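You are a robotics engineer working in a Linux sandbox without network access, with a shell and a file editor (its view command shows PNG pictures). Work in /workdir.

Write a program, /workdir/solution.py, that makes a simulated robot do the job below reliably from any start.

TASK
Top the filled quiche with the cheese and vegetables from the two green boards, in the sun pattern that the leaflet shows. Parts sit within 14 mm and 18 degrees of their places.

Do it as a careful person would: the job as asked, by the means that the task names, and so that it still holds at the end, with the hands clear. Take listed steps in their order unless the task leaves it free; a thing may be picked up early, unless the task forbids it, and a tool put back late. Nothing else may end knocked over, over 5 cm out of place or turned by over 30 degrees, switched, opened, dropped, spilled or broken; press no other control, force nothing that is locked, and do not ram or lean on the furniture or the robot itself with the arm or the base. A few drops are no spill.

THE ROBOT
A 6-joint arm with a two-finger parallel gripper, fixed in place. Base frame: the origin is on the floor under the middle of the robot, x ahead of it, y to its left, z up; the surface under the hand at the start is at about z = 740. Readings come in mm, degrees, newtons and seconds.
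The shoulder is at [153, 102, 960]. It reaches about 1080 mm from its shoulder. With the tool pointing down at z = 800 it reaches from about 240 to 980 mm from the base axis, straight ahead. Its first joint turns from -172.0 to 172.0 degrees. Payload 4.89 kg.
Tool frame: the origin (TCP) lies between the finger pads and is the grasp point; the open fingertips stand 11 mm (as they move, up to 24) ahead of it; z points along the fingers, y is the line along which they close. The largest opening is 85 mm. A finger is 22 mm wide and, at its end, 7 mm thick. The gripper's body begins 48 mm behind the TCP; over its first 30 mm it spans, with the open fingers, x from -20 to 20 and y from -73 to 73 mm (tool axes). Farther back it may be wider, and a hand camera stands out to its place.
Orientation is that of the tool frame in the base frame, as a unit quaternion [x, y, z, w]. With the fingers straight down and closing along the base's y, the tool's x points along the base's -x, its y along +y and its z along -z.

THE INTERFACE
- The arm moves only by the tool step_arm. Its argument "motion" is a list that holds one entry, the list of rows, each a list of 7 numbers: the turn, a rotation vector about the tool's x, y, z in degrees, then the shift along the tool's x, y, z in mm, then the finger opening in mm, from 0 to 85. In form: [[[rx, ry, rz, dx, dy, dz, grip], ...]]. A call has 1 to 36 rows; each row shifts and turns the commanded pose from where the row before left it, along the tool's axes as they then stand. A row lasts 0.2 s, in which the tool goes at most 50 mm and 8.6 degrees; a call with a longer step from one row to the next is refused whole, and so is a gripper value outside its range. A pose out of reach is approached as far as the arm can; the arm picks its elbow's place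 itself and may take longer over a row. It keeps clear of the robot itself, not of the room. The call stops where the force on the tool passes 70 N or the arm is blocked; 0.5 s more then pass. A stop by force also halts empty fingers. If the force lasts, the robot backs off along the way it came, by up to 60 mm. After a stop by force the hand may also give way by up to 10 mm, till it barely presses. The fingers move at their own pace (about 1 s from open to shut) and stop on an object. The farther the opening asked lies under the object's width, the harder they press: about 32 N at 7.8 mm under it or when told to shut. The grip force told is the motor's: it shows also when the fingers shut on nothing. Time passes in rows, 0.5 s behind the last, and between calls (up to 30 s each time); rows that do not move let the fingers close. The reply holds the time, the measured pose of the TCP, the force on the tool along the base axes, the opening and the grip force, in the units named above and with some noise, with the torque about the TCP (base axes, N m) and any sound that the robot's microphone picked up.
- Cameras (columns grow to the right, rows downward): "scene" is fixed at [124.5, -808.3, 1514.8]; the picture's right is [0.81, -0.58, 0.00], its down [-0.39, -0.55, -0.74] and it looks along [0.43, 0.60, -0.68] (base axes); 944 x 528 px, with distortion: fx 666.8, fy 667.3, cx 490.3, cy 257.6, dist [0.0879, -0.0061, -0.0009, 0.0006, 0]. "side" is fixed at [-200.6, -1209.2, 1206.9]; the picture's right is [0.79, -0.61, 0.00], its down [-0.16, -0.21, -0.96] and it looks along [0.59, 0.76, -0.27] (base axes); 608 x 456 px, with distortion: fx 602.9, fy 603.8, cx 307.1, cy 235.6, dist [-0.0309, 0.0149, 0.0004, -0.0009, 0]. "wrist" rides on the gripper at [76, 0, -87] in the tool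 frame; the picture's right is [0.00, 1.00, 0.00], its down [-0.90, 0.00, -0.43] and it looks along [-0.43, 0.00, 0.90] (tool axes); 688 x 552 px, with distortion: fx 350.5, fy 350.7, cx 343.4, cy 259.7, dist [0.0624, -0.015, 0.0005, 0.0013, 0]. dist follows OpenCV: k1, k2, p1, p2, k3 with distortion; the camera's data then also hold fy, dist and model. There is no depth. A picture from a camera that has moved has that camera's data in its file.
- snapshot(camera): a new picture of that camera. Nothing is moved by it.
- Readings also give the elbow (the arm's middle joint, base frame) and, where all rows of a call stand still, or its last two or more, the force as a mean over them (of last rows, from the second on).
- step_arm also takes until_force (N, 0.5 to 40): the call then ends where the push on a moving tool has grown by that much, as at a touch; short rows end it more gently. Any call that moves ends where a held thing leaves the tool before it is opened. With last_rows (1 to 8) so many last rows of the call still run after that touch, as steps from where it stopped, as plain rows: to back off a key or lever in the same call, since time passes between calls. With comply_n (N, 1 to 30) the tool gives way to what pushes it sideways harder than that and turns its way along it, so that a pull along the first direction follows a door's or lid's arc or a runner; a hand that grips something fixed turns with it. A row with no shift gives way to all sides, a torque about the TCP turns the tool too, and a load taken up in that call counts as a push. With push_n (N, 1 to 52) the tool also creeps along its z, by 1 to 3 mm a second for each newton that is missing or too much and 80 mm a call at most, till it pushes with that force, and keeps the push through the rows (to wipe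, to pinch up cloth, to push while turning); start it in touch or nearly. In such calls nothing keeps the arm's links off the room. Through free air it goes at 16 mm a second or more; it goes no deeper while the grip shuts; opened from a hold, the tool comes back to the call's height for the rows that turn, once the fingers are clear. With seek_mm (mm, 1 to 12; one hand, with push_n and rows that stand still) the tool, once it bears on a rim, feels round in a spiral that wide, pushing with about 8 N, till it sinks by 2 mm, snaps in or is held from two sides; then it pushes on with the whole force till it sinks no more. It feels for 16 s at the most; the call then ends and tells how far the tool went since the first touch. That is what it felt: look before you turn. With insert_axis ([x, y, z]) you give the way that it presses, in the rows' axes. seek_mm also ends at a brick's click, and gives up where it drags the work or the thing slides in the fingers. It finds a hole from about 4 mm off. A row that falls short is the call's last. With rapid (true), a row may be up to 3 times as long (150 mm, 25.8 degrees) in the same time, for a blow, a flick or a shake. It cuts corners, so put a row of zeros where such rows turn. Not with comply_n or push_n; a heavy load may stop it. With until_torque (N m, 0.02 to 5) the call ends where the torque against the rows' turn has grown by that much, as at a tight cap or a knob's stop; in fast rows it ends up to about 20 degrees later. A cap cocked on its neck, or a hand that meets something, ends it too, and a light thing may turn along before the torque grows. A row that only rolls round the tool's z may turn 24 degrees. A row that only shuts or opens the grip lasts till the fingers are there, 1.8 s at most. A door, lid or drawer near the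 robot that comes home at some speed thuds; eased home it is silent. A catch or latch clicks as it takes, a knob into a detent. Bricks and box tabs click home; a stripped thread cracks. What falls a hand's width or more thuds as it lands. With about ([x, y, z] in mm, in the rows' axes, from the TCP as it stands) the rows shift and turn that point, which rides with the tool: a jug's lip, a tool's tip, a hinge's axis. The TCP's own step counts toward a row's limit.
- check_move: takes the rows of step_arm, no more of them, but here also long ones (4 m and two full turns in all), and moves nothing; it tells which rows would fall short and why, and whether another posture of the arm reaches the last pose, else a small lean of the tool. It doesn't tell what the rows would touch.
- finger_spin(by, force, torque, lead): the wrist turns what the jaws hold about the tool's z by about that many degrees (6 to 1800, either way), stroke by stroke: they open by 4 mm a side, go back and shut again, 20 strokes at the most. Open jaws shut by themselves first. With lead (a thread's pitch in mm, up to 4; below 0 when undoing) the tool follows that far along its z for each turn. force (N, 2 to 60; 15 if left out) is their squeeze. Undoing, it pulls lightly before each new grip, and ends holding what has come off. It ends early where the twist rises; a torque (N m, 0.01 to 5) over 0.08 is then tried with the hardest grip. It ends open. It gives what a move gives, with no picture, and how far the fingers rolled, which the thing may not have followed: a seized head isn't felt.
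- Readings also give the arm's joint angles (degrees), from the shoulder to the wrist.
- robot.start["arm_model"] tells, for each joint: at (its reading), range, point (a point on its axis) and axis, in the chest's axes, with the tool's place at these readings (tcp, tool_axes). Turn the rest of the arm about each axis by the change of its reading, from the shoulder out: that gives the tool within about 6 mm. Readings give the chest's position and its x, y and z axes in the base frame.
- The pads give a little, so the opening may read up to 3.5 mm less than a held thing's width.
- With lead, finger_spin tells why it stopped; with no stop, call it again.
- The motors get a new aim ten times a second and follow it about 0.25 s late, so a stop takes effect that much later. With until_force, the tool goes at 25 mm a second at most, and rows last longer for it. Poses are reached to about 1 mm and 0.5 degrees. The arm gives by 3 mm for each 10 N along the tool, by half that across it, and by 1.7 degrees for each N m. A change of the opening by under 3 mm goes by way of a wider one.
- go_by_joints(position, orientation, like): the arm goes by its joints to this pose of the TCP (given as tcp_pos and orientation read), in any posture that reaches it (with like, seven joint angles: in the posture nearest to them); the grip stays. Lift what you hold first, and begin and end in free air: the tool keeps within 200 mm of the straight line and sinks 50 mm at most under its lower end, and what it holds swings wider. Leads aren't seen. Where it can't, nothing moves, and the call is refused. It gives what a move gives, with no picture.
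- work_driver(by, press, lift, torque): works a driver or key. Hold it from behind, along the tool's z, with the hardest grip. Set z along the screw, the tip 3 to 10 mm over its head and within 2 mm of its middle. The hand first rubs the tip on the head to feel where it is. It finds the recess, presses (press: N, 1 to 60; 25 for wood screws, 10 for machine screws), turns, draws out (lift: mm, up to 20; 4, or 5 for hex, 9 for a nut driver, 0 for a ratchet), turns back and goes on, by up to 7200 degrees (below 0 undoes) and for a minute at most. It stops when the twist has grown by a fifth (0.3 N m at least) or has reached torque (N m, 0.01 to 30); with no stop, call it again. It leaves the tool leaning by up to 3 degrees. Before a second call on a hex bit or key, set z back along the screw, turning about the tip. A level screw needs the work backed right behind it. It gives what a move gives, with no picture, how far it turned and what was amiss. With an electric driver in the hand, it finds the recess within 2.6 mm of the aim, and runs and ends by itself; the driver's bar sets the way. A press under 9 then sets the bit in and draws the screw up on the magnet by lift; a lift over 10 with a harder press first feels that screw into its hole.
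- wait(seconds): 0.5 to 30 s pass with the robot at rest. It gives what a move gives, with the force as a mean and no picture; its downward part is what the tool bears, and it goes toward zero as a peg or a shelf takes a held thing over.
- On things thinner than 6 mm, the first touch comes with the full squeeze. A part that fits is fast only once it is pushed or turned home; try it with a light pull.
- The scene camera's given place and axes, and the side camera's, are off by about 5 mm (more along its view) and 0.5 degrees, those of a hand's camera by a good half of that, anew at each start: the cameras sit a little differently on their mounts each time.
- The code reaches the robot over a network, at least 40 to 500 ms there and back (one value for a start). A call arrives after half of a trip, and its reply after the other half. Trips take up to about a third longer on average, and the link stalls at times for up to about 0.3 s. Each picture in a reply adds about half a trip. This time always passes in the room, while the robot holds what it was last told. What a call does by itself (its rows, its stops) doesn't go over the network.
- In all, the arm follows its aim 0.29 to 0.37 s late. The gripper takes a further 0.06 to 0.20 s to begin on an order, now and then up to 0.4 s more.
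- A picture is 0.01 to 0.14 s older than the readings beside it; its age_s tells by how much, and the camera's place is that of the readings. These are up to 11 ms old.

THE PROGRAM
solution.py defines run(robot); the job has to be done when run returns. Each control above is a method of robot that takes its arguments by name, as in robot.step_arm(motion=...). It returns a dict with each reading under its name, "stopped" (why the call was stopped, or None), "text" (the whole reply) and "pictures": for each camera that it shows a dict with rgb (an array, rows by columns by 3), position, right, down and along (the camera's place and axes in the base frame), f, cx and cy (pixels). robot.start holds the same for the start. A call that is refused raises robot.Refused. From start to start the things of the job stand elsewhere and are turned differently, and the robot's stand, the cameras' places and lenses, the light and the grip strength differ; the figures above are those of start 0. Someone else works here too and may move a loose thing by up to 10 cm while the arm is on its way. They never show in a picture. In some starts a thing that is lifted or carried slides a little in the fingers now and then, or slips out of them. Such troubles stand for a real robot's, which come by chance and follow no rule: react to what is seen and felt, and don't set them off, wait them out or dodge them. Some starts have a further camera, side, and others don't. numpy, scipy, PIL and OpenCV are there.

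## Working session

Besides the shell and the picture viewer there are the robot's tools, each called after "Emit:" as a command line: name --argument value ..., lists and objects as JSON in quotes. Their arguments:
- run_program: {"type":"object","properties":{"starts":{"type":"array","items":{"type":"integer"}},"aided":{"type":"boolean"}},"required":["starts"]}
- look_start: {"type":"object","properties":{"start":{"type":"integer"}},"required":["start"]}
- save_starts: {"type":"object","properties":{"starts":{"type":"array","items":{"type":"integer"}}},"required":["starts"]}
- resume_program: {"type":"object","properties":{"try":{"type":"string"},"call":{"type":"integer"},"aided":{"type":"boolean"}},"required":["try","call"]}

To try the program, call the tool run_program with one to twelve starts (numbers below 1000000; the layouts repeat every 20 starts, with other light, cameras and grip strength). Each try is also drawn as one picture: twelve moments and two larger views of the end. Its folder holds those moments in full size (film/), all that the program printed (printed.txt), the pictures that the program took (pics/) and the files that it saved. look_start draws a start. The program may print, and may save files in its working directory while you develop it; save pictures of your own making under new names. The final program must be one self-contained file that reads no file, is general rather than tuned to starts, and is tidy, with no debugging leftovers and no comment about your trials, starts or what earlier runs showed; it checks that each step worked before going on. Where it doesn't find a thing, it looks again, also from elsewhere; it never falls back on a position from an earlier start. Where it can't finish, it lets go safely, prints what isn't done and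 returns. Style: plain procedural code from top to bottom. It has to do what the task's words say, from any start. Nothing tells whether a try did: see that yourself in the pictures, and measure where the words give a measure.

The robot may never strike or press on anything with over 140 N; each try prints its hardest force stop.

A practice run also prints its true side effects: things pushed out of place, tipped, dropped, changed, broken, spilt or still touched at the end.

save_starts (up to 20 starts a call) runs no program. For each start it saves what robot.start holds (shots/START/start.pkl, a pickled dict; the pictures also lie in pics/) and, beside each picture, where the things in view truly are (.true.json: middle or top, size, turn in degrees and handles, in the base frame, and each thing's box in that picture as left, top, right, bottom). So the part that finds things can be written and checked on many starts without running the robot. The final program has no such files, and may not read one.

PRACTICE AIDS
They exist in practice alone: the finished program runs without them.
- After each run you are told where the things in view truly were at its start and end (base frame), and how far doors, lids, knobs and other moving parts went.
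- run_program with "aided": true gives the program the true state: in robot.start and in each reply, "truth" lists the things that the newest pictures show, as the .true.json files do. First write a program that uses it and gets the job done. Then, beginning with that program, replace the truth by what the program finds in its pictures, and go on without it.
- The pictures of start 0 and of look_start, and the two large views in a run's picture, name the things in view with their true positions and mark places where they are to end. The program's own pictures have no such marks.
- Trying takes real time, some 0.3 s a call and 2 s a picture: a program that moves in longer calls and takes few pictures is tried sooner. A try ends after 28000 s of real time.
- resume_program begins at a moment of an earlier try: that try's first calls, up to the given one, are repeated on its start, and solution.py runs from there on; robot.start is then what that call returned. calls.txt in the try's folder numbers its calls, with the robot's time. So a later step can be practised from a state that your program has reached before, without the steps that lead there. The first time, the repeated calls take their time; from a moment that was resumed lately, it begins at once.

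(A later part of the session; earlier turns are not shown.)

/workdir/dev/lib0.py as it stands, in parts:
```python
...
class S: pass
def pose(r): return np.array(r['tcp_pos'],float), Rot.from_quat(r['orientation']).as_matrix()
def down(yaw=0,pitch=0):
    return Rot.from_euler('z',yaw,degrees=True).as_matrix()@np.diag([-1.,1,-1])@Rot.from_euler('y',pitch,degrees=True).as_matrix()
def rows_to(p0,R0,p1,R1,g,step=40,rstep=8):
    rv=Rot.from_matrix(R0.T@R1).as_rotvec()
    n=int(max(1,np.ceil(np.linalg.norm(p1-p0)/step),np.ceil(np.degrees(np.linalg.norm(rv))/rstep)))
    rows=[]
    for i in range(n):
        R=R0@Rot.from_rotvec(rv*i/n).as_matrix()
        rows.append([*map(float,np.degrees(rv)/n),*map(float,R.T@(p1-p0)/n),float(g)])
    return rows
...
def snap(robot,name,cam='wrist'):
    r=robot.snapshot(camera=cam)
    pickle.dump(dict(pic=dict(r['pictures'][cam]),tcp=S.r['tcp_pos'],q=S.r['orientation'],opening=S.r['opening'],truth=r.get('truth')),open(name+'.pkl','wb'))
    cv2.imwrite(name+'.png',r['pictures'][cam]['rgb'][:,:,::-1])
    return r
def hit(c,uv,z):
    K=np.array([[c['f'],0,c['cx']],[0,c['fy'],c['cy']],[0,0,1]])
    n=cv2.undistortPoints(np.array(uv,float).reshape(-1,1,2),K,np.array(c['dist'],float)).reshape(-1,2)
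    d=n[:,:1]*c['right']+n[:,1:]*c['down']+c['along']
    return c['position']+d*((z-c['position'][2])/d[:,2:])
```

View /workdir/v/a.png

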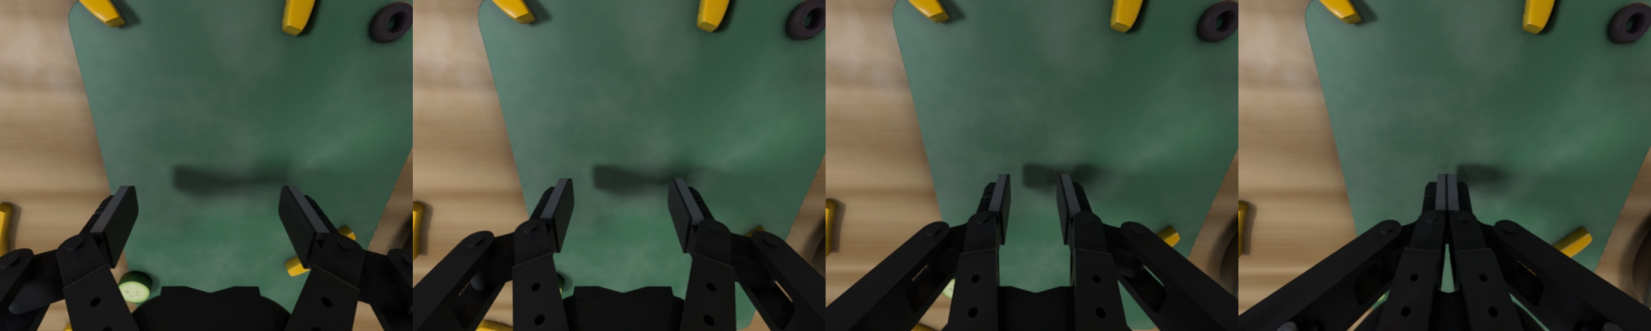

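```bash
cd /workdir; cat > dev/lib1.py <<'EOF'
def orient(yaw, lean=0.0, toward=0.0):
    t=np.radians(toward)
    return Rot.from_rotvec(np.radians(lean)*np.array([np.sin(t),-np.cos(t),0])).as_matrix()@down(yaw)
def arm(p,R):
    w=p-242*R[:,2]-np.array([60,0,960.])
    j1=np.arctan2(w[1],w[0])-np.arcsin(134/np.hypot(w[0],w[1]))
    n=np.array([-np.sin(j1),np.cos(j1),0])
    a=np.cross(R[:,2],n); a/=np.linalg.norm(a)
    w1=w-100*a-134*n
    return np.linalg.norm(w1), np.degrees(j1), np.degrees(np.arctan2(-a@R[:,1],-a@R[:,0]))
def still(robot,n=1,g=85):
    S.r=robot.step_arm(motion=[[[0,0,0,0,0,0,g]]*n])
def gos(robot,p,R,g=85):
    p0,R0=pose(S.r)
    rows=rows_to(p0,R0,np.array(p,float),R,g,45)+[[0,0,0,0,0,0,g]]*2
    for i in range(0,len(rows),36): S.r=robot.step_arm(motion=[rows[i:i+36]])
    e=np.linalg.norm(pose(S.r)[0]-p)
    if e>2.5 or S.r['stopped']: print('MISS',e,p,arm(np.array(p),R),S.r['stopped'],S.r['joint angles'])
EOF
cat dev/lib0.py dev/lib1.py > solution.py; cat >> solution.py <<'EOF'
def run(robot):
    S.r=robot.start
    T=robot.start['truth']
    if isinstance(T,dict): T=T['things']
    q=np.array([t['centre'] for t in T if 'quiche' in t['name']][0])
    print(arm(*pose(S.r)),S.r['joint angles'])
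    k=0
    for dx,dy,lean in [(-130,380,0),(-130,0,0),(-130,-380,0),(60,-380,8),(60,0,8),(60,380,8)]:
        gos(robot,[q[0]+dx,q[1]+dy,1050],orient(0,lean)); r=snap(robot,'sv%d'%k);k+=1
    for k,(yaw,lean,to,t) in enumerate([(0,0,0,(40,0,170)),(-80,20,90,(40,0,120)),(80,20,-90,(40,0,120)),(0,20,0,(30,0,110))]):
        R=orient(yaw,lean,to)
        gos(robot,q+[0,0,10]-R@np.array(t),R); snap(robot,'cal%d'%k)
        print(arm(*pose(S.r)),S.r['joint angles'])
    for i,t in enumerate(sorted(T,key=lambda t:-t['centre'][1])):
        if 'quiche' in t['name']: continue
        c=np.array(t['centre']); az=np.degrees(np.arctan2(c[1],c[0]-60))
        for j,opts in enumerate([[(60,90,105),(20,80,130),(0,70,160)],[(60,-90,105),(20,-80,130),(0,-70,160)],[(0,0,75),(0,0,130)]]):
            done=False
            for lean in (0,10,20,30,38):
                for o in opts[:1+lean//10]:
                    R=orient(az,lean,az); p=c-R@np.array(o)
                    if arm(p,R)[0]<808 and not done:
                        gos(robot,p,R); snap(robot,'p%02d_%d'%(i,j)); done=True
    pickle.dump(T,open('T.pkl','wb'))
    gos(robot,[800,-400,900],orient(-30,0))
    for lean in (0,30,45):
        R=orient(-30,lean,-30)
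        for d in range(800,822,2):
            lo,hi=700,1200
            for _ in range(20):
                m=(lo+hi)/2; p=np.array([60+m*.866,-m*.5,780])
                if arm(p,R)[0]>d: hi=m
                else: lo=m
            if d>816: break
            r=robot.check_move(motion=[rows_to(*pose(S.r),p,R,85)])
            print(lean,d,round(m),r['text'][:150].replace('\n',' '))
EOF
```

```text
(no output)
```

Emit:
run_program --starts '[9,1,18]' --aided true

```text
start 9: the program ran to its end; ended at 142 s after 138 calls; force stops 0; side effects: none; picture: runs/004_start9/film.png
truly, at the start (base frame, mm): filled quiche middle [726.0, 0.0, 754.0], turned -90.0 degrees; aubergine slice middle [852.0, 245.0, 754.0], turned -173.0 degrees; goat cheese slice middle [714.0, -171.0, 754.0], turned 4.0 degrees; courgette slice middle [676.0, -322.0, 754.0], turned -104.0 degrees; thick tomato slice middle [609.0, 398.0, 749.0], turned -96.0 degrees; yellow pepper strip middle [747.0, -389.0, 750.0], turned -122.0 degrees; black olive ring middle [941.0, -156.0, 744.0], turned 53.0 degrees; thick tomato slice middle [737.0, 180.0, 753.0], turned -77.0 degrees; yellow pepper strip middle [637.0, -405.0, 745.0], turned 23.0 degrees; black olive ring middle [525.0, -39.0, 744.0], turned -177.0 degrees; thick tomato slice middle [973.0, 360.0, 744.0], turned 20.0 degrees; yellow pepper strip middle [948.0, -339.0, 744.0], turned -124.0 degrees; black olive ring middle [893.0, -200.0, 744.0], turned 157.0 degrees; thick tomato slice middle [730.0, 308.0, 753.0], turned -147.0 degrees; yellow pepper strip middle [784.0, -147.0, 744.0], turned 178.0 degrees; black olive ring middle [881.0, -97.0, 744.0], turned 15.0 degrees
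truly, at the end (base frame, mm): filled quiche middle [726.0, 0.0, 754.0], turned -90.0 degrees; aubergine slice middle [852.0, 245.0, 754.0], turned -173.0 degrees; goat cheese slice middle [714.0, -171.0, 754.0], turned 4.0 degrees; courgette slice middle [676.0, -322.0, 754.0], turned -104.0 degrees; thick tomato slice middle [609.0, 398.0, 749.0], turned -96.0 degrees; yellow pepper strip middle [747.0, -389.0, 750.0], turned -122.0 degrees; black olive ring middle [941.0, -156.0, 744.0], turned 53.0 degrees; thick tomato slice middle [737.0, 180.0, 753.0], turned -77.0 degrees; yellow pepper strip middle [637.0, -405.0, 745.0], turned 23.0 degrees; black olive ring middle [525.0, -39.0, 744.0], turned -177.0 degrees; thick tomato slice middle [973.0, 360.0, 744.0], turned 20.0 degrees; yellow pepper strip middle [948.0, -339.0, 744.0], turned -124.0 degrees; black olive ring middle [893.0, -200.0, 744.0], turned 157.0 degrees; thick tomato slice middle [730.0, 308.0, 753.0], turned -147.0 degrees; yellow pepper strip middle [784.0, -147.0, 744.0], turned 178.0 degrees; black olive ring middle [881.0, -97.0, 744.0], turned 15.0 degrees
p.float64(794.3186947740286), np.float64(-35.31313256639292), np.float64(13.582080586014444)) None [-35.4, 71.0, 0.0, 24.9, 115.1, 85.0, -13.9]
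MISS 2.9675869482694317 [ 999.22195396 -262.21908117  863.18893378] (np.float64(794.533208716091), np.float64(-23.741342978256906), np.float64(2.6752325818080047)) None [-23.7, 69.8, 0.0, 27.1, 116.8, 89.1, -2.4]
MISS 5.311676812103526 [ 935.83285194 -334.35510902  817.86058148] (np.float64(790.8210547458877), np.float64(-29.500963787261593), np.float64(8.477435572016752)) None [-29.4, 69.8, 0.0, 30.6, 110.3, 88.4, -8.6]
MISS 4.845515838266923 [ 754.86586558 -496.88015646  855.        ] (np.float64(756.1800342965942), np.float64(-44.59249040244642), np.float64(15.072650287282064)) None [-44.9, 58.4, 0.0, 44.2, 102.8, 89.9, -15.5]
MISS 4.441434257125552 [ 843.55634997 -340.24683313  855.        ] (np.float64(756.1800342965942), np.float64(-32.49706265949336), np.float64(2.9772225443289977)) None [-32.3, 59.0, 0.0, 43.2, 102.0, 90.0, -2.8]
MISS 3.9696834015097893 [ 634.4040699  -513.13538342  850.        ] (np.float64(671.580189595164), np.float64(-51.794548308939326), np.float64(16.72928543387385)) None [-51.9, 46.0, 0.0, 68.9, 115.0, 89.9, -16.7]
MISS 2.5875479627967284 [ 737.81571166 -365.80571109  850.        ] (np.float64(671.580189595164), np.float64(-38.37399933597108), np.float64(3.308736460905595)) None [-38.3, 45.2, 0.0, 70.0, 115.2, 89.9, -3.1]
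MISS 4.558508528016605 [800, -400, 900] (np.float64(752.780436538266), np.float64(-37.55918339805327), np.float64(7.559183398053272)) None [-38.0, 54.4, 0.0, 45.2, 99.3, 89.6, -7.7]
0 800 908 every row is in reach
0 802 910 every row is in reach
0 804 912 every row is in reach
0 806 914 every row is in reach
0 808 915 every row is in reach
0 810 917 every row is in reach
0 812 919 every row is in reach
0 814 921 every row is in reach
0 816 923 every row is in reach
30 800 1018 every row is in reach
30 802 1020 every row is in reach
30 804 1022 every row is in reach
30 806 1024 every row is in reach
30 808 1026 every row is in reach
30 810 1028 every row is in reach
30 812 1030 every row is in reach
30 814 1032 every row is in reach
30 816 1034 every row is in reach
45 800 1049 every row is in reach
45 802 1051 every row is in reach
45 804 1053 every row is in reach
45 806 1055 every row is in reach
45 808 1057 every row is in reach
45 810 1059 every row is in reach
45 812 1061 every row is in reach
45 814 1063 every row is in reach
45 816 1065 every row is in reach

start 1: the program ran to its end; ended at 149 s after 138 calls; force stops 0; side effects: none; picture: runs/004_start1/film.png
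truly, at the start (base frame, mm): filled quiche middle [676.0, -100.0, 754.0], turned -90.0 degrees; aubergine slice middle [803.0, 105.0, 754.0], turned -29.0 degrees; goat cheese slice middle [909.0, -398.0, 745.0], turned -156.0 degrees; courgette slice middle [762.0, -516.0, 745.0], turned -149.0 degrees; thick tomato slice middle [531.0, 376.0, 744.0], turned -39.0 degrees; yellow pepper strip middle [477.0, -61.0, 744.0], turned 67.0 degrees; black olive ring middle [853.0, -545.0, 744.0], turned -89.0 degrees; thick tomato slice middle [582.0, 276.0, 750.0], turned -68.0 degrees; yellow pepper strip middle [492.0, -443.0, 747.0], turned 97.0 degrees; black olive ring middle [523.0, -174.0, 744.0], turned -49.0 degrees; thick tomato slice middle [606.0, 161.0, 753.0], turned -110.0 degrees; yellow pepper strip middle [775.0, -408.0, 753.0], turned -96.0 degrees; black olive ring middle [661.0, -387.0, 753.0], turned 146.0 degrees; thick tomato slice middle [700.0, 80.0, 753.0], turned 101.0 degrees; yellow pepper strip middle [492.0, -255.0, 744.0], turned -147.0 degrees; black olive ring middle [841.0, -276.0, 744.0], turned -34.0 degrees
truly, at the end (base frame, mm): filled quiche middle [676.0, -100.0, 754.0], turned -90.0 degrees; aubergine slice middle [803.0, 105.0, 754.0], turned -29.0 degrees; goat cheese slice middle [909.0, -398.0, 745.0], turned -156.0 degrees; courgette slice middle [762.0, -516.0, 745.0], turned -149.0 degrees; thick tomato slice middle [531.0, 376.0, 744.0], turned -39.0 degrees; yellow pepper strip middle [477.0, -61.0, 744.0], turned 67.0 degrees; black olive ring middle [853.0, -545.0, 744.0], turned -89.0 degrees; thick tomato slice middle [582.0, 276.0, 750.0], turned -68.0 degrees; yellow pepper strip middle [492.0, -443.0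, 747.0], turned 97.0 degrees; black olive ring middle [523.0, -174.0, 744.0], turned -49.0 degrees; thick tomato slice middle [606.0, 161.0, 753.0], turned -110.0 degrees; yellow pepper strip middle [775.0, -408.0, 753.0], turned -96.0 degrees; black olive ring middle [661.0, -387.0, 753.0], turned 146.0 degrees; thick tomato slice middle [700.0, 80.0, 753.0], turned 101.0 degrees; yellow pepper strip middle [492.0, -255.0, 744.0], turned -147.0 degrees; black olive ring middle [841.0, -276.0, 744.0], turned -34.0 degrees
loat64(777.9920475884797), np.float64(-33.84908966793041), np.float64(8.601858528791507)) None [-34.1, 66.7, 0.0, 36.6, 113.5, 88.2, -9.1]
MISS 4.233260386775377 [ 469.45517664 -548.79097759  852.        ] (np.float64(586.9680638570181), np.float64(-64.559074865907), np.float64(18.83882300777887)) None [-64.4, 34.8, 0.0, 87.7, 122.5, 90.2, -18.6]
MISS 2.706602762229548 [ 598.32429599 -423.12176865  852.        ] (np.float64(586.9680638570181), np.float64(-49.4531163975056), np.float64(3.732864539377496)) None [-49.4, 34.7, 0.0, 88.2, 122.8, 89.7, -3.6]
MISS 3.8340579025361183 [ 492. -443.  822.] (np.float64(514.7001838963189), np.float64(-58.227293187706195), np.float64(12.507041329578083)) None [-58.2, 30.5, 0.0, 102.4, 133.1, 90.0, -12.4]
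MISS 3.3185536308995003 [ 741.61584118 -612.7142715   858.82370473] (np.float64(775.2106394886296), np.float64(-51.03511739948692), np.float64(14.503544897781698)) None [-51.0, 64.0, 0.0, 35.3, 109.1, 87.7, -14.8]
MISS 3.4776325768931007 [ 848.22245616 -467.67969065  858.82370473] (np.float64(775.2193288541736), np.float64(-39.22381980180368), np.float64(2.862263780301728)) None [-39.4, 62.9, 0.0, 38.2, 111.1, 89.4, -2.8]
MISS 2.767058000186088 [ 920.84522506 -482.42186084  863.18893378] (np.float64(806.2361806811421), np.float64(-37.308698618222316), np.float64(2.640197146642455)) None [-37.4, 74.1, 0.0, 18.5, 112.7, 89.2, -2.8]
MISS 4.680070861483679 [ 842.266812   -537.62347105  817.86058148] (np.float64(802.6103963452026), np.float64(-42.99362032251373), np.float64(8.367090714545398)) None [-42.8, 73.2, 0.0, 23.5, 106.7, 88.4, -8.3]
0 800 908 every row is in reach
0 802 910 every row is in reach
0 804 912 every row is in reach
0 806 914 every row is in reach
0 808 915 every row is in reach
0 810 917 every row is in reach
0 812 919 every row is in reach
0 814 921 every row is in reach
0 816 923 every row is in reach
30 800 1018 every row is in reach
30 802 1020 every row is in reach
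30 804 1022 every row is in reach
30 806 1024 every row is in reach
30 808 1026 every row is in reach
30 810 1028 every row is in reach
30 812 1030 every row is in reach
30 814 1032 every row is in reach
30 816 1034 every row is in reach
45 800 1049 every row is in reach
45 802 1051 every row is in reach
45 804 1053 every row is in reach
45 806 1055 every row is in reach
45 808 1057 every row is in reach
45 810 1059 every row is in reach
45 812 1061 every row is in reach
45 814 1063 every row is in reach
45 816 1065 every row is in reach

start 18: the program ran to its end; ended at 149 s after 138 calls; force stops 0; side effects: none; picture: runs/004_start18/film.png
truly, at the start (base frame, mm): filled quiche middle [776.0, -50.0, 754.0], turned -90.0 degrees; aubergine slice middle [811.0, 161.0, 754.0], turned -149.0 degrees; goat cheese slice middle [736.0, -318.0, 754.0], turned 170.0 degrees; courgette slice middle [701.0, -211.0, 752.0], turned 17.0 degrees; thick tomato slice middle [604.0, 26.0, 744.0], turned -7.0 degrees; yellow pepper strip middle [593.0, -102.0, 744.0], turned 153.0 degrees; black olive ring middle [615.0, -468.0, 744.0], turned -175.0 degrees; thick tomato slice middle [693.0, 153.0, 753.0], turned 40.0 degrees; yellow pepper strip middle [587.0, -290.0, 750.0], turned 177.0 degrees; black olive ring middle [595.0, -341.0, 749.0], turned -85.0 degrees; thick tomato slice middle [952.0, 441.0, 744.0], turned 112.0 degrees; yellow pepper strip middle [761.0, -555.0, 744.0], turned -89.0 degrees; black olive ring middle [882.0, -323.0, 753.0], turned 32.0 degrees; thick tomato slice middle [703.0, 271.0, 753.0], turned -87.0 degrees; yellow pepper strip middle [770.0, -464.0, 745.0], turned 28.0 degrees; black olive ring middle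 [834.0, -209.0, 749.0], turned -27.0 degrees
truly, at the end (base frame, mm): filled quiche middle [776.0, -50.0, 754.0], turned -90.0 degrees; aubergine slice middle [811.0, 161.0, 754.0], turned -149.0 degrees; goat cheese slice middle [736.0, -318.0, 754.0], turned 170.0 degrees; courgette slice middle [701.0, -211.0, 752.0], turned 17.0 degrees; thick tomato slice middle [604.0, 26.0, 744.0], turned -7.0 degrees; yellow pepper strip middle [593.0, -102.0, 744.0], turned 153.0 degrees; black olive ring middle [615.0, -468.0, 744.0], turned -175.0 degrees; thick tomato slice middle [693.0, 153.0, 753.0], turned 40.0 degrees; yellow pepper strip middle [587.0, -290.0, 750.0], turned 177.0 degrees; black olive ring middle [595.0, -341.0, 749.0], turned -85.0 degrees; thick tomato slice middle [952.0, 441.0, 744.0], turned 112.0 degrees; yellow pepper strip middle [761.0, -555.0, 744.0], turned -89.0 degrees; black olive ring middle [882.0, -323.0, 753.0], turned 32.0 degrees; thick tomato slice middle [703.0, 271.0, 753.0], turned -87.0 degrees; yellow pepper strip middle [770.0, -464.0, 745.0], turned 28.0 degrees; black olive ring middle [834.0, -209.0, 749.0], turned -27.0 degrees
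3  857.        ] (np.float64(643.2943704712933), np.float64(-21.665640944612075), np.float64(3.445483166148016)) None [-21.8, 41.3, 0.0, 76.0, 117.2, 90.4, -3.3]
MISS 3.036445290137804 [ 701. -211.  827.] (np.float64(571.8807556924098), np.float64(-29.673338245756096), np.float64(11.45318046729204)) None [-29.5, 35.9, 0.0, 91.4, 127.4, 89.9, -11.5]
MISS 2.851991759938118 [ 682.95655252 -240.07665848  855.        ] (np.float64(570.7176210125893), np.float64(-32.654516510103804), np.float64(3.831203660371543)) None [-32.5, 32.6, 0.0, 91.7, 124.5, 89.8, -3.2]
MISS 2.538258364880517 [ 751.98263257 -424.97922909  859.        ] (np.float64(714.9727294024093), np.float64(-41.05396581108439), np.float64(15.861006283467011)) None [-40.9, 51.2, 0.0, 57.4, 108.6, 90.3, -15.9]
MISS 3.477067730142769 [ 882. -323.  828.] (np.float64(780.7465962893964), np.float64(-30.17888920292023), np.float64(8.726839896071203)) None [-30.3, 65.9, 0.0, 33.8, 99.5, 90.0, -8.8]
MISS 4.540318699820185 [ 597.22245478 -449.14370391  854.        ] (np.float64(602.8415418851704), np.float64(-50.92955190090231), np.float64(18.416800783072418)) None [-50.7, 36.4, 0.0, 84.6, 121.1, 90.1, -18.2]
MISS 3.661327942782744 [ 754.96453658 -561.68878688  858.82370473] (np.float64(752.2763783783412), np.float64(-48.282083354992125), np.float64(14.897248134496108)) None [-48.1, 59.2, 0.0, 45.3, 114.1, 87.3, -15.0]
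MISS 3.462684397273782 [ 853.43511213 -411.01182861  858.82370473] (np.float64(752.282718556167), np.float64(-36.15146914360432), np.float64(2.9407210653052305)) None [-36.3, 59.2, 0.0, 45.0, 114.1, 89.4, -2.8]
0 800 908 every row is in reach
0 802 910 every row is in reach
0 804 912 every row is in reach
0 806 914 every row is in reach
0 808 915 every row is in reach
0 810 917 every row is in reach
0 812 919 every row is in reach
0 814 921 every row is in reach
0 816 923 every row is in reach
30 800 1018 every row is in reach
30 802 1020 every row is in reach
30 804 1022 every row is in reach
30 806 1024 every row is in reach
30 808 1026 every row is in reach
30 810 1028 every row is in reach
30 812 1030 every row is in reach
30 814 1032 every row is in reach
30 816 1034 every row is in reach
45 800 1049 every row is in reach
45 802 1051 every row is in reach
45 804 1053 every row is in reach
45 806 1055 every row is in reach
45 808 1057 every row is in reach
45 810 1059 every row is in reach
45 812 1061 every row is in reach
45 814 1063 every row is in reach
45 816 1065 every row is in reach
```

```bash
cd /workdir; cat > dev/crops.py <<'EOF'
import sys; sys.path.insert(0,'dev')
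from lib0 import *
import os
def proj(c,P):
    K=np.array([[c['f'],0,c['cx']],[0,c['fy'],c['cy']],[0,0,1]])
    P=np.atleast_2d(P)-c['position']
    return cv2.projectPoints(np.stack([P@c['right'],P@c['down'],P@c['along']],-1),np.zeros(3),np.zeros(3),K,np.array(c['dist']))[0].reshape(-1,2)
tiles=[]
want=sys.argv[1]
for run in sys.argv[2:]:
    T=pickle.load(open(f'runs/{run}/T.pkl','rb'))
    for i,t in enumerate(sorted(T,key=lambda t:-t['centre'][1])):
        if 'quiche' in t['name'] or not eval(want): continue
        for j in range(3):
            f=f'runs/{run}/p{i:02d}_{j}.pkl'
            if not os.path.exists(f): tiles.append(np.zeros((260,260,3),np.uint8)); continue
            c=pickle.load(open(f,'rb'))['pic']; uv=proj(c,np.array(t['centre']))[0]
            w=70 if 'olive' in t['name'] else 160
            im=cv2.resize(cv2.getRectSubPix(np.ascontiguousarray(c['rgb'][:,:,::-1]),(w,w),tuple(uv)),(260,260),interpolation=cv2.INTER_CUBIC)
            cv2.putText(im,f'{run[9:]} {i} t{t["tilt"]}',(3,15),0,0.5,(255,255,255),1); tiles.append(im)
while len(tiles)%6: tiles.append(tiles[0]*0)
cv2.imwrite('v/a.png',np.vstack([np.hstack(tiles[k:k+6]) for k in range(0,len(tiles),6)]))
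EOF
python3 dev/crops.py "'pepper' in t['name'] and (t['tilt']>50 or t['centre'][0] in (784,761,775))" 004_start9 004_start1 004_start18; cp v/a.png v/b.png;  python3 dev/crops.py "('olive' in t['name'] and (t['tilt']>20 or t['centre'][0] in (882,523))) or (run[-2:]=='18' and t['name'][0] in 'agc') or t['centre'][1]==276"  004_start1 004_start18
```

```text
(no output)
```

View /workdir/v/b.png

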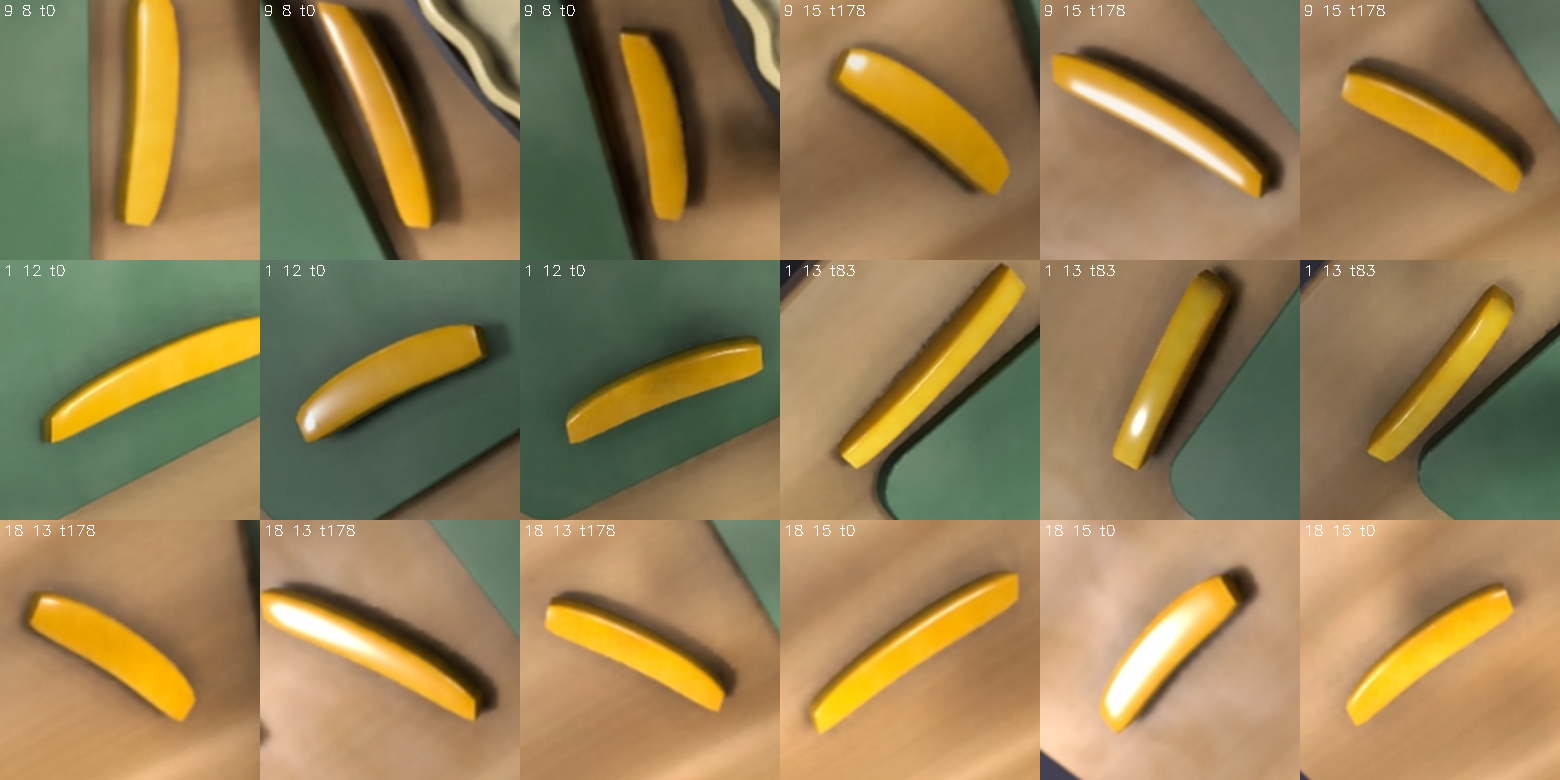

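View /workdir/v/a.png

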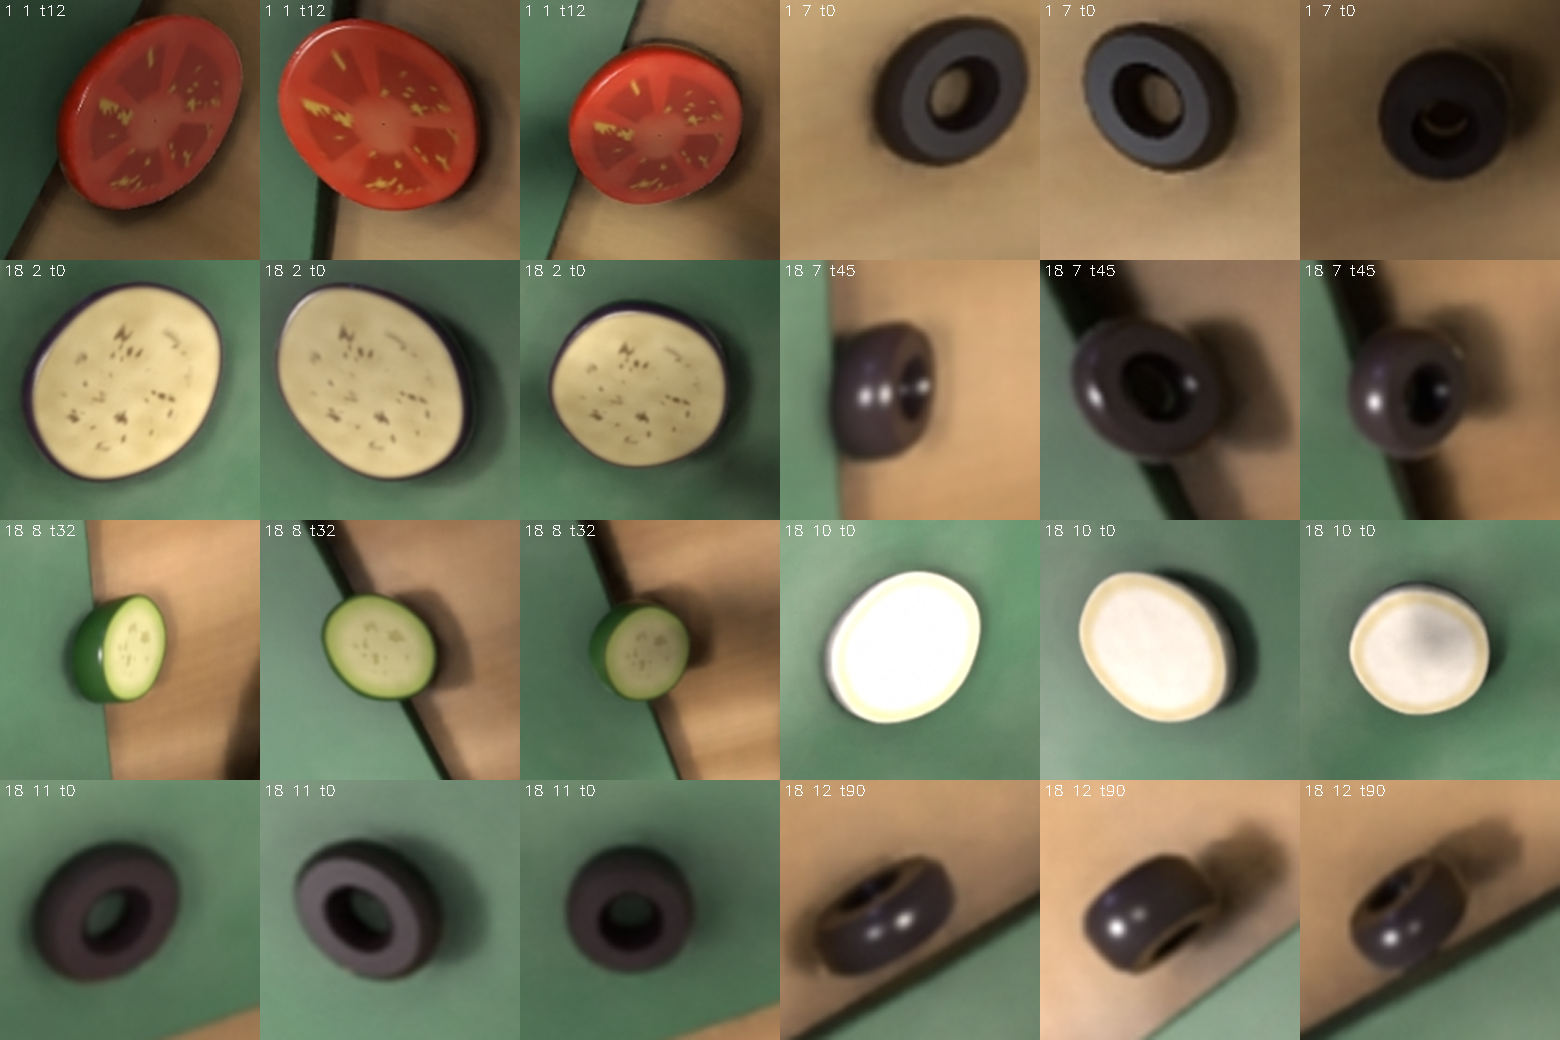

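```bash
cd /workdir; python3 -c "
import cv2,numpy as np
ims=[cv2.imread(f'runs/004_start18/{n}.png') for n in ['sv0','sv1','sv2','sv5','sv4','sv3','cal0','cal1','cal3']]
cv2.imwrite('v/a.png',cv2.resize(np.vstack([np.hstack(ims[k:k+3]) for k in range(0,9,3)]),None,fx=.7,fy=.7,interpolation=cv2.INTER_AREA))"
```

```text
(no output)
```

View /workdir/v/a.png

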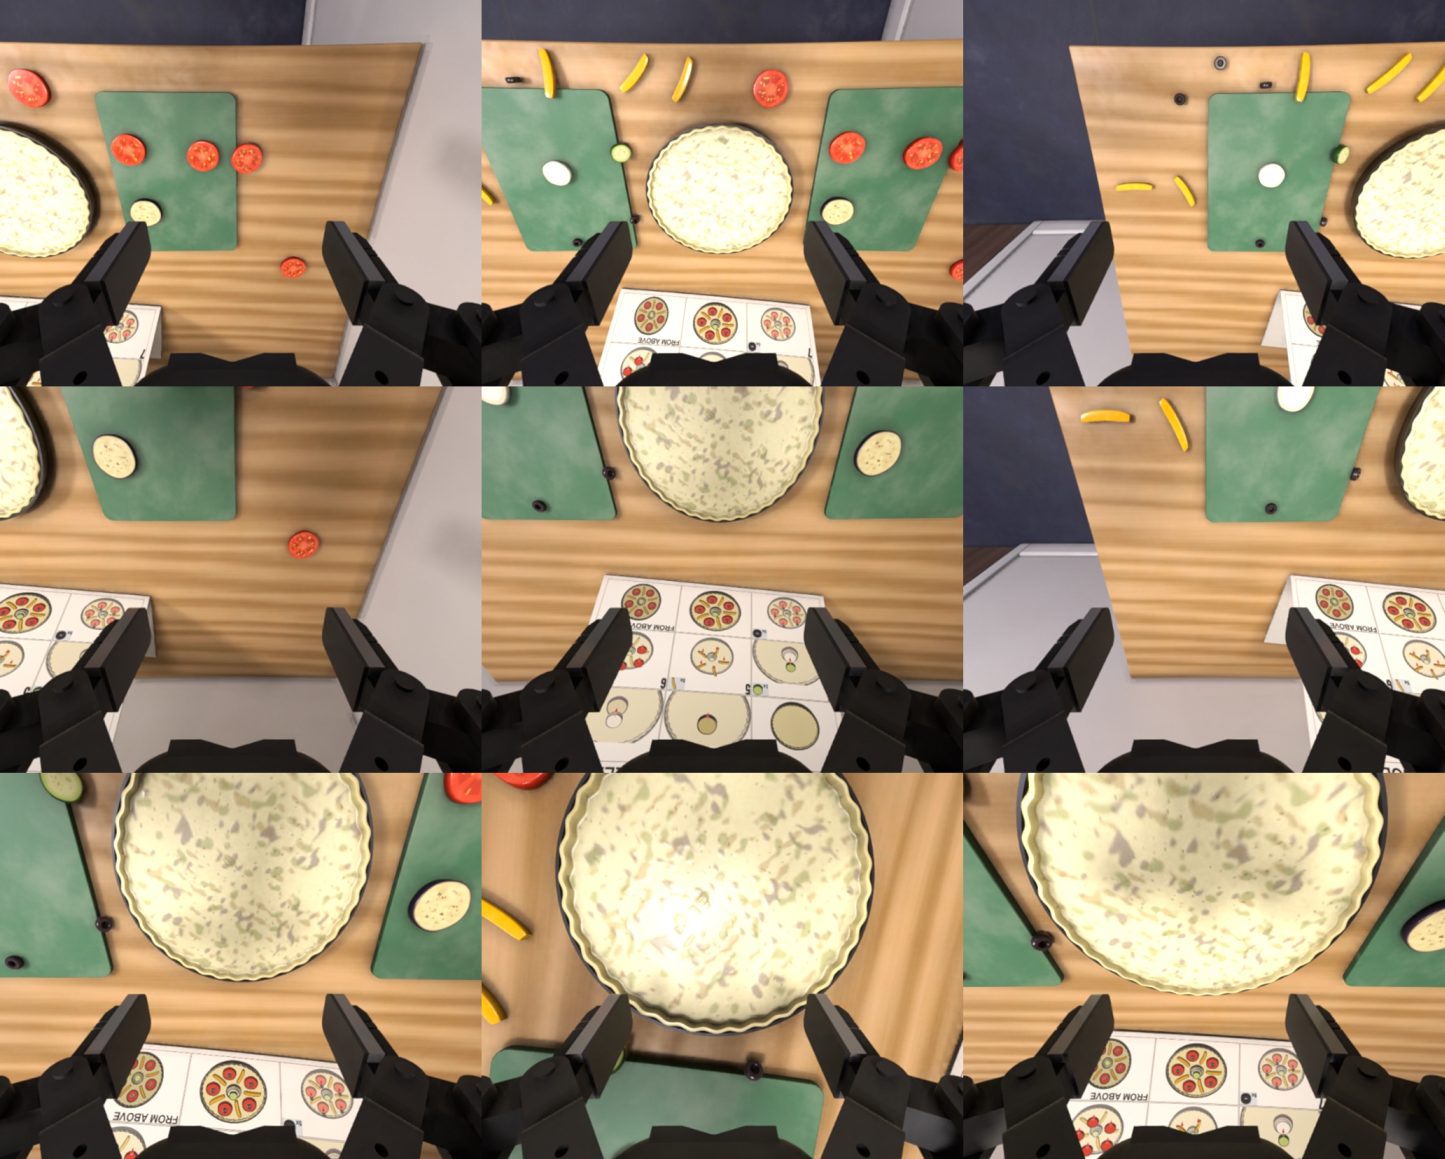

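```bash
cd /workdir; cat > dev/cal.py <<'EOF'
import sys; sys.path.insert(0,'dev')
from lib0 import *
from scipy.optimize import least_squares
def camera(pic,mount=np.zeros(6)):
    A=np.array([pic['right'],pic['down'],pic['along']],float).T
    u,_,v=np.linalg.svd(A);A=u@v
    return dict(rgb=pic['rgb'],K=np.array([[pic['f'],0,pic['cx']],[0,pic['fy'],pic['cy']],[0,0,1]]),dist=np.array(pic['dist'],float),
       R=A@Rot.from_rotvec(np.radians(mount[3:6])).as_matrix(),p=pic['position']+A@mount[:3])
def project(c,P):
    X=(P-c['p'])@c['R']; x=X[...,0]/X[...,2]; y=X[...,1]/X[...,2]; r=x*x+y*y
    k1,k2,p1,p2,k3=c['dist']; s=1+r*(k1+r*(k2+r*k3))
    return np.stack([(x*s+2*p1*x*y+p2*(r+2*x*x))*c['K'][0,0]+c['K'][0,2],(y*s+p1*(r+2*y*y)+2*p2*x*y)*c['K'][1,1]+c['K'][1,2]],-1)
def onplane(c,uv,z):
    n=cv2.undistortPoints(np.array(uv,float).reshape(-1,1,2),c['K'],c['dist']).reshape(-1,2)
    d=np.c_[n,np.ones(len(n))]@c['R'].T
    return c['p']+d*((z-c['p'][2])/d[:,2:])
def ortho(c,centre,half,res=1.0):
    a=np.arange(-half,half+res/2,res); X,Y=np.meshgrid(a,a)
    uv=project(c,np.stack([X,Y,0*X],-1)+centre).astype(np.float32)
    return cv2.remap(c['rgb'],uv[...,0],uv[...,1],cv2.INTER_LINEAR),(uv[...,0]>2)&(uv[...,0]<685)&(uv[...,1]>2)&(uv[...,1]<290)
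def calibrate(pics,q,z):
    x=np.r_[np.zeros(6),z]
    for it,search in enumerate((14,4)):
        cams=[camera(p,x) for p in pics]; c0=np.r_[q[:2],x[6]]
        O=[ortho(c,c0,120) for c in cams]
        G=[o[0].astype(np.float32).sum(-1) for o in O]; G=[cv2.GaussianBlur(g,(0,0),.7)-cv2.GaussianBlur(g,(0,0),5) for g in G]
        M=[]
        h=14
        for k in range(1,len(pics)):
            a=[];b=[]
            for i in range(45,200,15):
                for j in range(45,200,15):
                    s=h+search
                    if np.hypot(i-120,j-120)>82 or not O[0][1][i-h:i+h+1,j-h:j+h+1].all() or not O[k][1][i-s:i+s+1,j-s:j+s+1].all(): continue
                    m=cv2.matchTemplate(G[k][i-s:i+s+1,j-s:j+s+1],G[0][i-h:i+h+1,j-h:j+h+1],cv2.TM_CCOEFF_NORMED)
                    v,u=np.unravel_index(m.argmax(),m.shape)
                    if m.max()<0.6 or min(u,v)==0 or max(u,v)==2*search: continue
                    du=(m[v,u+1]-m[v,u-1])/2/(2*m[v,u]-m[v,u+1]-m[v,u-1]); dv=(m[v+1,u]-m[v-1,u])/2/(2*m[v,u]-m[v+1,u]-m[v-1,u])
                    P=c0+[j-120,i-120,0]; a.append(project(cams[0],P)); b.append(project(cams[k],P+[u+du-search,v+dv-search,0]))
            M.append((k,np.array(a),np.array(b)))
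        def res(x):
            cams=[camera(p,x) for p in pics]
            return np.concatenate([(onplane(cams[0],a,x[6])-onplane(cams[k],b,x[6]))[:,:2].ravel() for k,a,b in M if len(a)]+[x[:3]/10,x[3:6]])
        r=least_squares(res,x,loss='soft_l1',f_scale=0.3); x=r.x
    return x,[len(m[1]) for m in M],np.std(r.fun)
if __name__=='__main__':
  for run in sys.argv[1:]:
    T=pickle.load(open(f'runs/{run}/T.pkl','rb')); q=np.array(T[0]['centre'])
    for names in (['cal0','cal1','cal2','cal3'],['cal0','cal1','cal2'],['cal0','cal1','cal2','cal3','sv1','sv4']):
        pics=[pickle.load(open(f'runs/{run}/{n}.pkl','rb'))['pic'] for n in names]
        x,n,e=calibrate(pics,q,763); print(run,x.round(2),n,e.round(3))
EOF
python3 dev/cal.py 004_start9 004_start1 004_start18
```

```text
004_start9 [-3.0100e+00  1.2500e+00  6.3500e+00  1.2000e-01  2.4000e-01 -3.0000e-02
  7.6206e+02] [67, 66, 92] 0.38
004_start9 [-2.6500e+00  4.0200e+00  1.9830e+01  1.7700e+00  0.0000e+00  5.9000e-01
  7.5854e+02] [62, 63] 0.354
004_start9 [-2.6100e+00  1.4600e+00  4.5900e+00  5.0000e-02  3.0000e-02  2.8000e-01
  7.6231e+02] [67, 66, 92, 32, 65] 0.347
004_start1 [-1.670e+00  1.910e+00  5.960e+00 -3.000e-02  9.000e-02  5.000e-02
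  7.617e+02] [65, 66, 85] 0.447
004_start1 [-1.0800e+00  4.7500e+00  2.1960e+01  1.8700e+00 -1.4000e-01  3.5000e-01
  7.5845e+02] [61, 61] 0.39
004_start1 [-1.0300e+00  1.5600e+00  5.9000e+00 -1.2000e-01 -1.1000e-01  1.8000e-01
  7.6161e+02] [65, 66, 85, 31, 65] 0.406
004_start18 [1.4000e+00 1.6700e+00 5.0000e-01 3.3000e-01 2.4000e-01 8.0000e-02
 7.6235e+02] [74, 75, 92] 0.414
004_start18 [ 1.540e+00  4.690e+00  1.638e+01  2.160e+00 -5.000e-02  8.900e-01
  7.587e+02] [70, 69] 0.368
004_start18 [1.500e+00 1.110e+00 2.200e-01 1.800e-01 2.200e-01 6.000e-02 7.622e+02] [74, 75, 92, 38, 65] 0.382
```

```bash
cd /workdir; cat dev/lib0.py dev/lib1.py > solution.py; cat >> solution.py <<'EOF'
LOG=open('log.txt','w')
def log(*a): print(*a,file=LOG,flush=True)
def goc(robot,p,R,g=85,n=0,ease=False):
    p=np.array(p,float)
    rows=rows_to(S.p,S.R,p,R,g,45)+[[0,0,0,0,0,0,g]]*n
    for i in range(0,len(rows),36): S.r=robot.step_arm(motion=[rows[i:i+36]])
    S.p,S.R=p,R
def err():
    p,R=pose(S.r); return (p-S.p).round(1), np.degrees(Rot.from_matrix(R@S.R.T).as_rotvec()).round(2)
def run(robot):
    S.r=robot.start; S.p,S.R=pose(S.r)
    T=robot.start['truth']
    q=np.array([t['centre'] for t in T if 'quiche' in t['name']][0])
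    pickle.dump(T,open('T.pkl','wb'))
    for k,(yaw,lean,to,t) in enumerate([(0,0,0,(40,0,170)),(-80,20,90,(40,0,120)),(80,20,-90,(40,0,120)),(0,20,0,(30,0,110)),(0,15,180,(30,0,110)),(150,10,0,(30,0,110))]):
        R=orient(yaw,lean,to)
        goc(robot,q+[0,0,10]-R@np.array(t),R); log(k,*err())
        for j in range(3):
            r=snap(robot,'cal%d_%d'%(k,j)); log('   cam',r['pictures']['wrist']['position'],r['pictures']['wrist']['along'],r['pictures']['wrist']['age_s'],list(r))
            S.r=robot.wait(seconds=0.5); log('  ',*err())
    c=np.array([775,-408,753.])
    goc(robot,c+[0,0,150],orient(0))
    k=0
    for yaw in range(-150,120,30):
        for lean in (0,35):
            R=orient(yaw,lean,yaw); p=c-R@np.array([25,0,45])
            if arm(p,R)[0]<810:
                goc(robot,p,R,n=3); log('pep',*err()); snap(robot,'pep%02d'%k); k+=1
    goc(robot,c+[0,0,150],orient(0))
    goc(robot,[600,-400,900],orient(0),n=2)
    snap(robot,'hand0','scene')
    goc(robot,[577,-560,1200],orient(0,80,90)@Rot.from_euler('z',0,degrees=True).as_matrix(),n=2)
    snap(robot,'hand1','scene')
    goc(robot,[577,-560,1200],orient(0,0,90),n=2)
    snap(robot,'hand2','scene')
    goc(robot,[577,-560,1200],orient(90,0,90),30,n=4)
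    snap(robot,'hand3','scene')
EOF
python3 - <<'EOF'
import re
s=open('/workdir/solution.py').read()
s=s.replace("""    goc(robot,[577,-560,1200],orient(0,80,90)@Rot.from_euler('z',0,degrees=True).as_matrix(),n=2)
    snap(robot,'hand1','scene')
    goc(robot,[577,-560,1200],orient(0,0,90),n=2)""","""    goc(robot,[600,-450,1080],orient(0,0,90),n=2)""").replace("[577,-560,1200]","[600,-450,1080]")
open('/workdir/solution.py','w').write(s)
EOF
```

```text
(no output)
```

Emit:
run_program --starts '[1]' --aided true

```text
start 1: the program ran to its end; ended at 117 s after 86 calls; force stops 0; side effects: none; picture: runs/005_start1/film.png
truly, at the start (base frame, mm): filled quiche middle [676.0, -100.0, 754.0], turned -90.0 degrees; aubergine slice middle [803.0, 105.0, 754.0], turned -29.0 degrees; goat cheese slice middle [909.0, -398.0, 745.0], turned -156.0 degrees; courgette slice middle [762.0, -516.0, 745.0], turned -149.0 degrees; thick tomato slice middle [531.0, 376.0, 744.0], turned -39.0 degrees; yellow pepper strip middle [477.0, -61.0, 744.0], turned 67.0 degrees; black olive ring middle [853.0, -545.0, 744.0], turned -89.0 degrees; thick tomato slice middle [582.0, 276.0, 750.0], turned -68.0 degrees; yellow pepper strip middle [492.0, -443.0, 747.0], turned 97.0 degrees; black olive ring middle [523.0, -174.0, 744.0], turned -49.0 degrees; thick tomato slice middle [606.0, 161.0, 753.0], turned -110.0 degrees; yellow pepper strip middle [775.0, -408.0, 753.0], turned -96.0 degrees; black olive ring middle [661.0, -387.0, 753.0], turned 146.0 degrees; thick tomato slice middle [700.0, 80.0, 753.0], turned 101.0 degrees; yellow pepper strip middle [492.0, -255.0, 744.0], turned -147.0 degrees; black olive ring middle [841.0,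 -276.0, 744.0], turned -34.0 degrees
truly, at the end (base frame, mm): filled quiche middle [676.0, -100.0, 754.0], turned -90.0 degrees; aubergine slice middle [803.0, 105.0, 754.0], turned -29.0 degrees; goat cheese slice middle [909.0, -398.0, 745.0], turned -156.0 degrees; courgette slice middle [762.0, -516.0, 745.0], turned -149.0 degrees; thick tomato slice middle [531.0, 376.0, 744.0], turned -39.0 degrees; yellow pepper strip middle [477.0, -61.0, 744.0], turned 67.0 degrees; black olive ring middle [853.0, -545.0, 744.0], turned -89.0 degrees; thick tomato slice middle [582.0, 276.0, 750.0], turned -68.0 degrees; yellow pepper strip middle [492.0, -443.0, 747.0], turned 97.0 degrees; black olive ring middle [523.0, -174.0, 744.0], turned -49.0 degrees; thick tomato slice middle [606.0, 161.0, 753.0], turned -110.0 degrees; yellow pepper strip middle [775.0, -408.0, 753.0], turned -96.0 degrees; black olive ring middle [661.0, -387.0, 753.0], turned 146.0 degrees; thick tomato slice middle [700.0, 80.0, 753.0], turned 101.0 degrees; yellow pepper strip middle [492.0, -255.0, 744.0], turned -147.0 degrees; black olive ring middle [841.0, -276.0, 744.0], turned -34.0 degrees
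```

```bash
cd /workdir; cut -c1-110 runs/005_start1/log.txt | sed -n '1,21p;43,52p'; python3 - <<'EOF'
import sys; sys.path.insert(0,'dev')
from cal import *
np.set_printoptions(suppress=True)
q=np.array([676,-100,754.])
for j in range(3):
  for ks in ([0,1,2,3],[0,1,2,3,4,5]):
    pics=[pickle.load(open(f'runs/005_start1/cal{k}_{j}.pkl','rb'))['pic'] for k in ks]
    x,n,e=calibrate(pics,q,762); print(j,x.round(2),n,e.round(3))
a=cv2.imread('runs/005_start1/hand2.png');b=cv2.imread('runs/005_start1/hand3.png')
cv2.imwrite('v/a.png',cv2.resize(np.hstack([a[:400,380:700],b[:400,380:700]]),None,fx=2,fy=2))
EOF
```

```text
0 [-0.3 -1.2 -0.1] [0. 0. 0.]
   cam [ 640.  -100.7 1020.3] [ 4.292e-01 -5.000e-04 -9.032e-01] 0.032 ['stopped', 'text', 'taken', 'truth', '
   [-0.3 -1.1 -0.1] [0. 0. 0.]
   cam [ 640.  -100.6 1020.3] [ 4.291e-01 -4.000e-04 -9.032e-01] 0.052 ['stopped', 'text', 'taken', 'truth', '
   [-0.3 -1.1 -0.1] [0. 0. 0.]
   cam [ 640.  -100.6 1020.3] [ 4.291e-01 -4.000e-04 -9.032e-01] 0.026 ['stopped', 'text', 'taken', 'truth', '
   [-0.3 -1.1 -0.1] [0. 0. 0.]
1 [ 0.4 -0.4 -0.5] [ 0.1   0.13 -0.01]
   cam [ 671.  -137.1  969.3] [ 0.072  -0.0887 -0.9934] 0.042 ['stopped', 'text', 'taken', 'truth', 'pictures'
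   [ 0.3 -0.4 -0.5] [ 0.1   0.13 -0.01]
   cam [ 671.  -137.1  969.3] [ 0.072  -0.0887 -0.9935] 0.052 ['stopped', 'text', 'taken', 'truth', 'pictures'
   [ 0.3 -0.4 -0.5] [ 0.1   0.13 -0.01]
   cam [ 671.  -137.1  969.3] [ 0.072  -0.0887 -0.9935] 0.045 ['stopped', 'text', 'taken', 'truth', 'pictures'
   [ 0.3 -0.4 -0.5] [ 0.1   0.13 -0.01]
2 [-0.3 -0.5  0.5] [-0.33  0.2  -0.17]
   cam [669.9 -62.3 970.6] [ 0.0724  0.0846 -0.9937] 0.031 ['stopped', 'text', 'taken', 'truth', 'pictures']
   [-0.3 -0.7  0.5] [-0.17  0.18 -0.17]
   cam [669.9 -62.4 970.7] [ 0.0726  0.0847 -0.9937] 0.051 ['stopped', 'text', 'taken', 'truth', 'pictures']
   [-0.3 -0.7  0.5] [-0.17  0.18 -0.17]
   cam [669.9 -62.4 970.6] [ 0.0726  0.0847 -0.9937] 0.041 ['stopped', 'text', 'taken', 'truth', 'pictures']
   [-0.3 -0.7  0.5] [-0.17  0.18 -0.17]
pep [ 0.9 -0.1  0.7] [0.22 0.06 0.27]
pep [ 0.7 -0.2  1.8] [ 0.03 -0.04  0.14]
pep [0.8 0.2 1.8] [-0.06  0.1   0.26]
pep [ 0.6 -0.4  0.8] [0.25 0.   0.24]
pep [ 1.4 -0.3  0.5] [ 0.16  0.   -0.  ]
pep [ 1.5 -0.2  1.1] [0.03 0.15 0.21]
pep [ 1.1 -0.1  1.3] [ 0.27  0.24 -0.1 ]
pep [0.8 0.1 1.3] [ 0.25 -0.09  0.05]
pep [0.2 0.2 1.7] [ 0.33 -0.09 -0.02]
pep [0.2 0.9 0.7] [ 0.18 -0.12  0.04]
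0 [ -1.71   1.53   7.06  -0.06   0.14  -0.05 761.77] [70, 71, 85] 0.465
0 [ -1.37   2.01   6.55   0.04   0.03   0.1  762.18] [70, 72, 85, 80, 67] 0.468
1 [ -1.55   1.78   6.8   -0.03   0.09  -0.05 761.86] [70, 73, 85] 0.455
1 [ -1.29   2.1    6.53   0.06   0.04  -0.04 762.2 ] [70, 73, 85, 80, 67] 0.461
2 [ -1.45   1.66   6.87  -0.05   0.07  -0.07 761.81] [70, 71, 85] 0.464
2 [ -1.21   2.04   6.62   0.05   0.     0.   762.17] [70, 72, 85, 80, 67] 0.467
```

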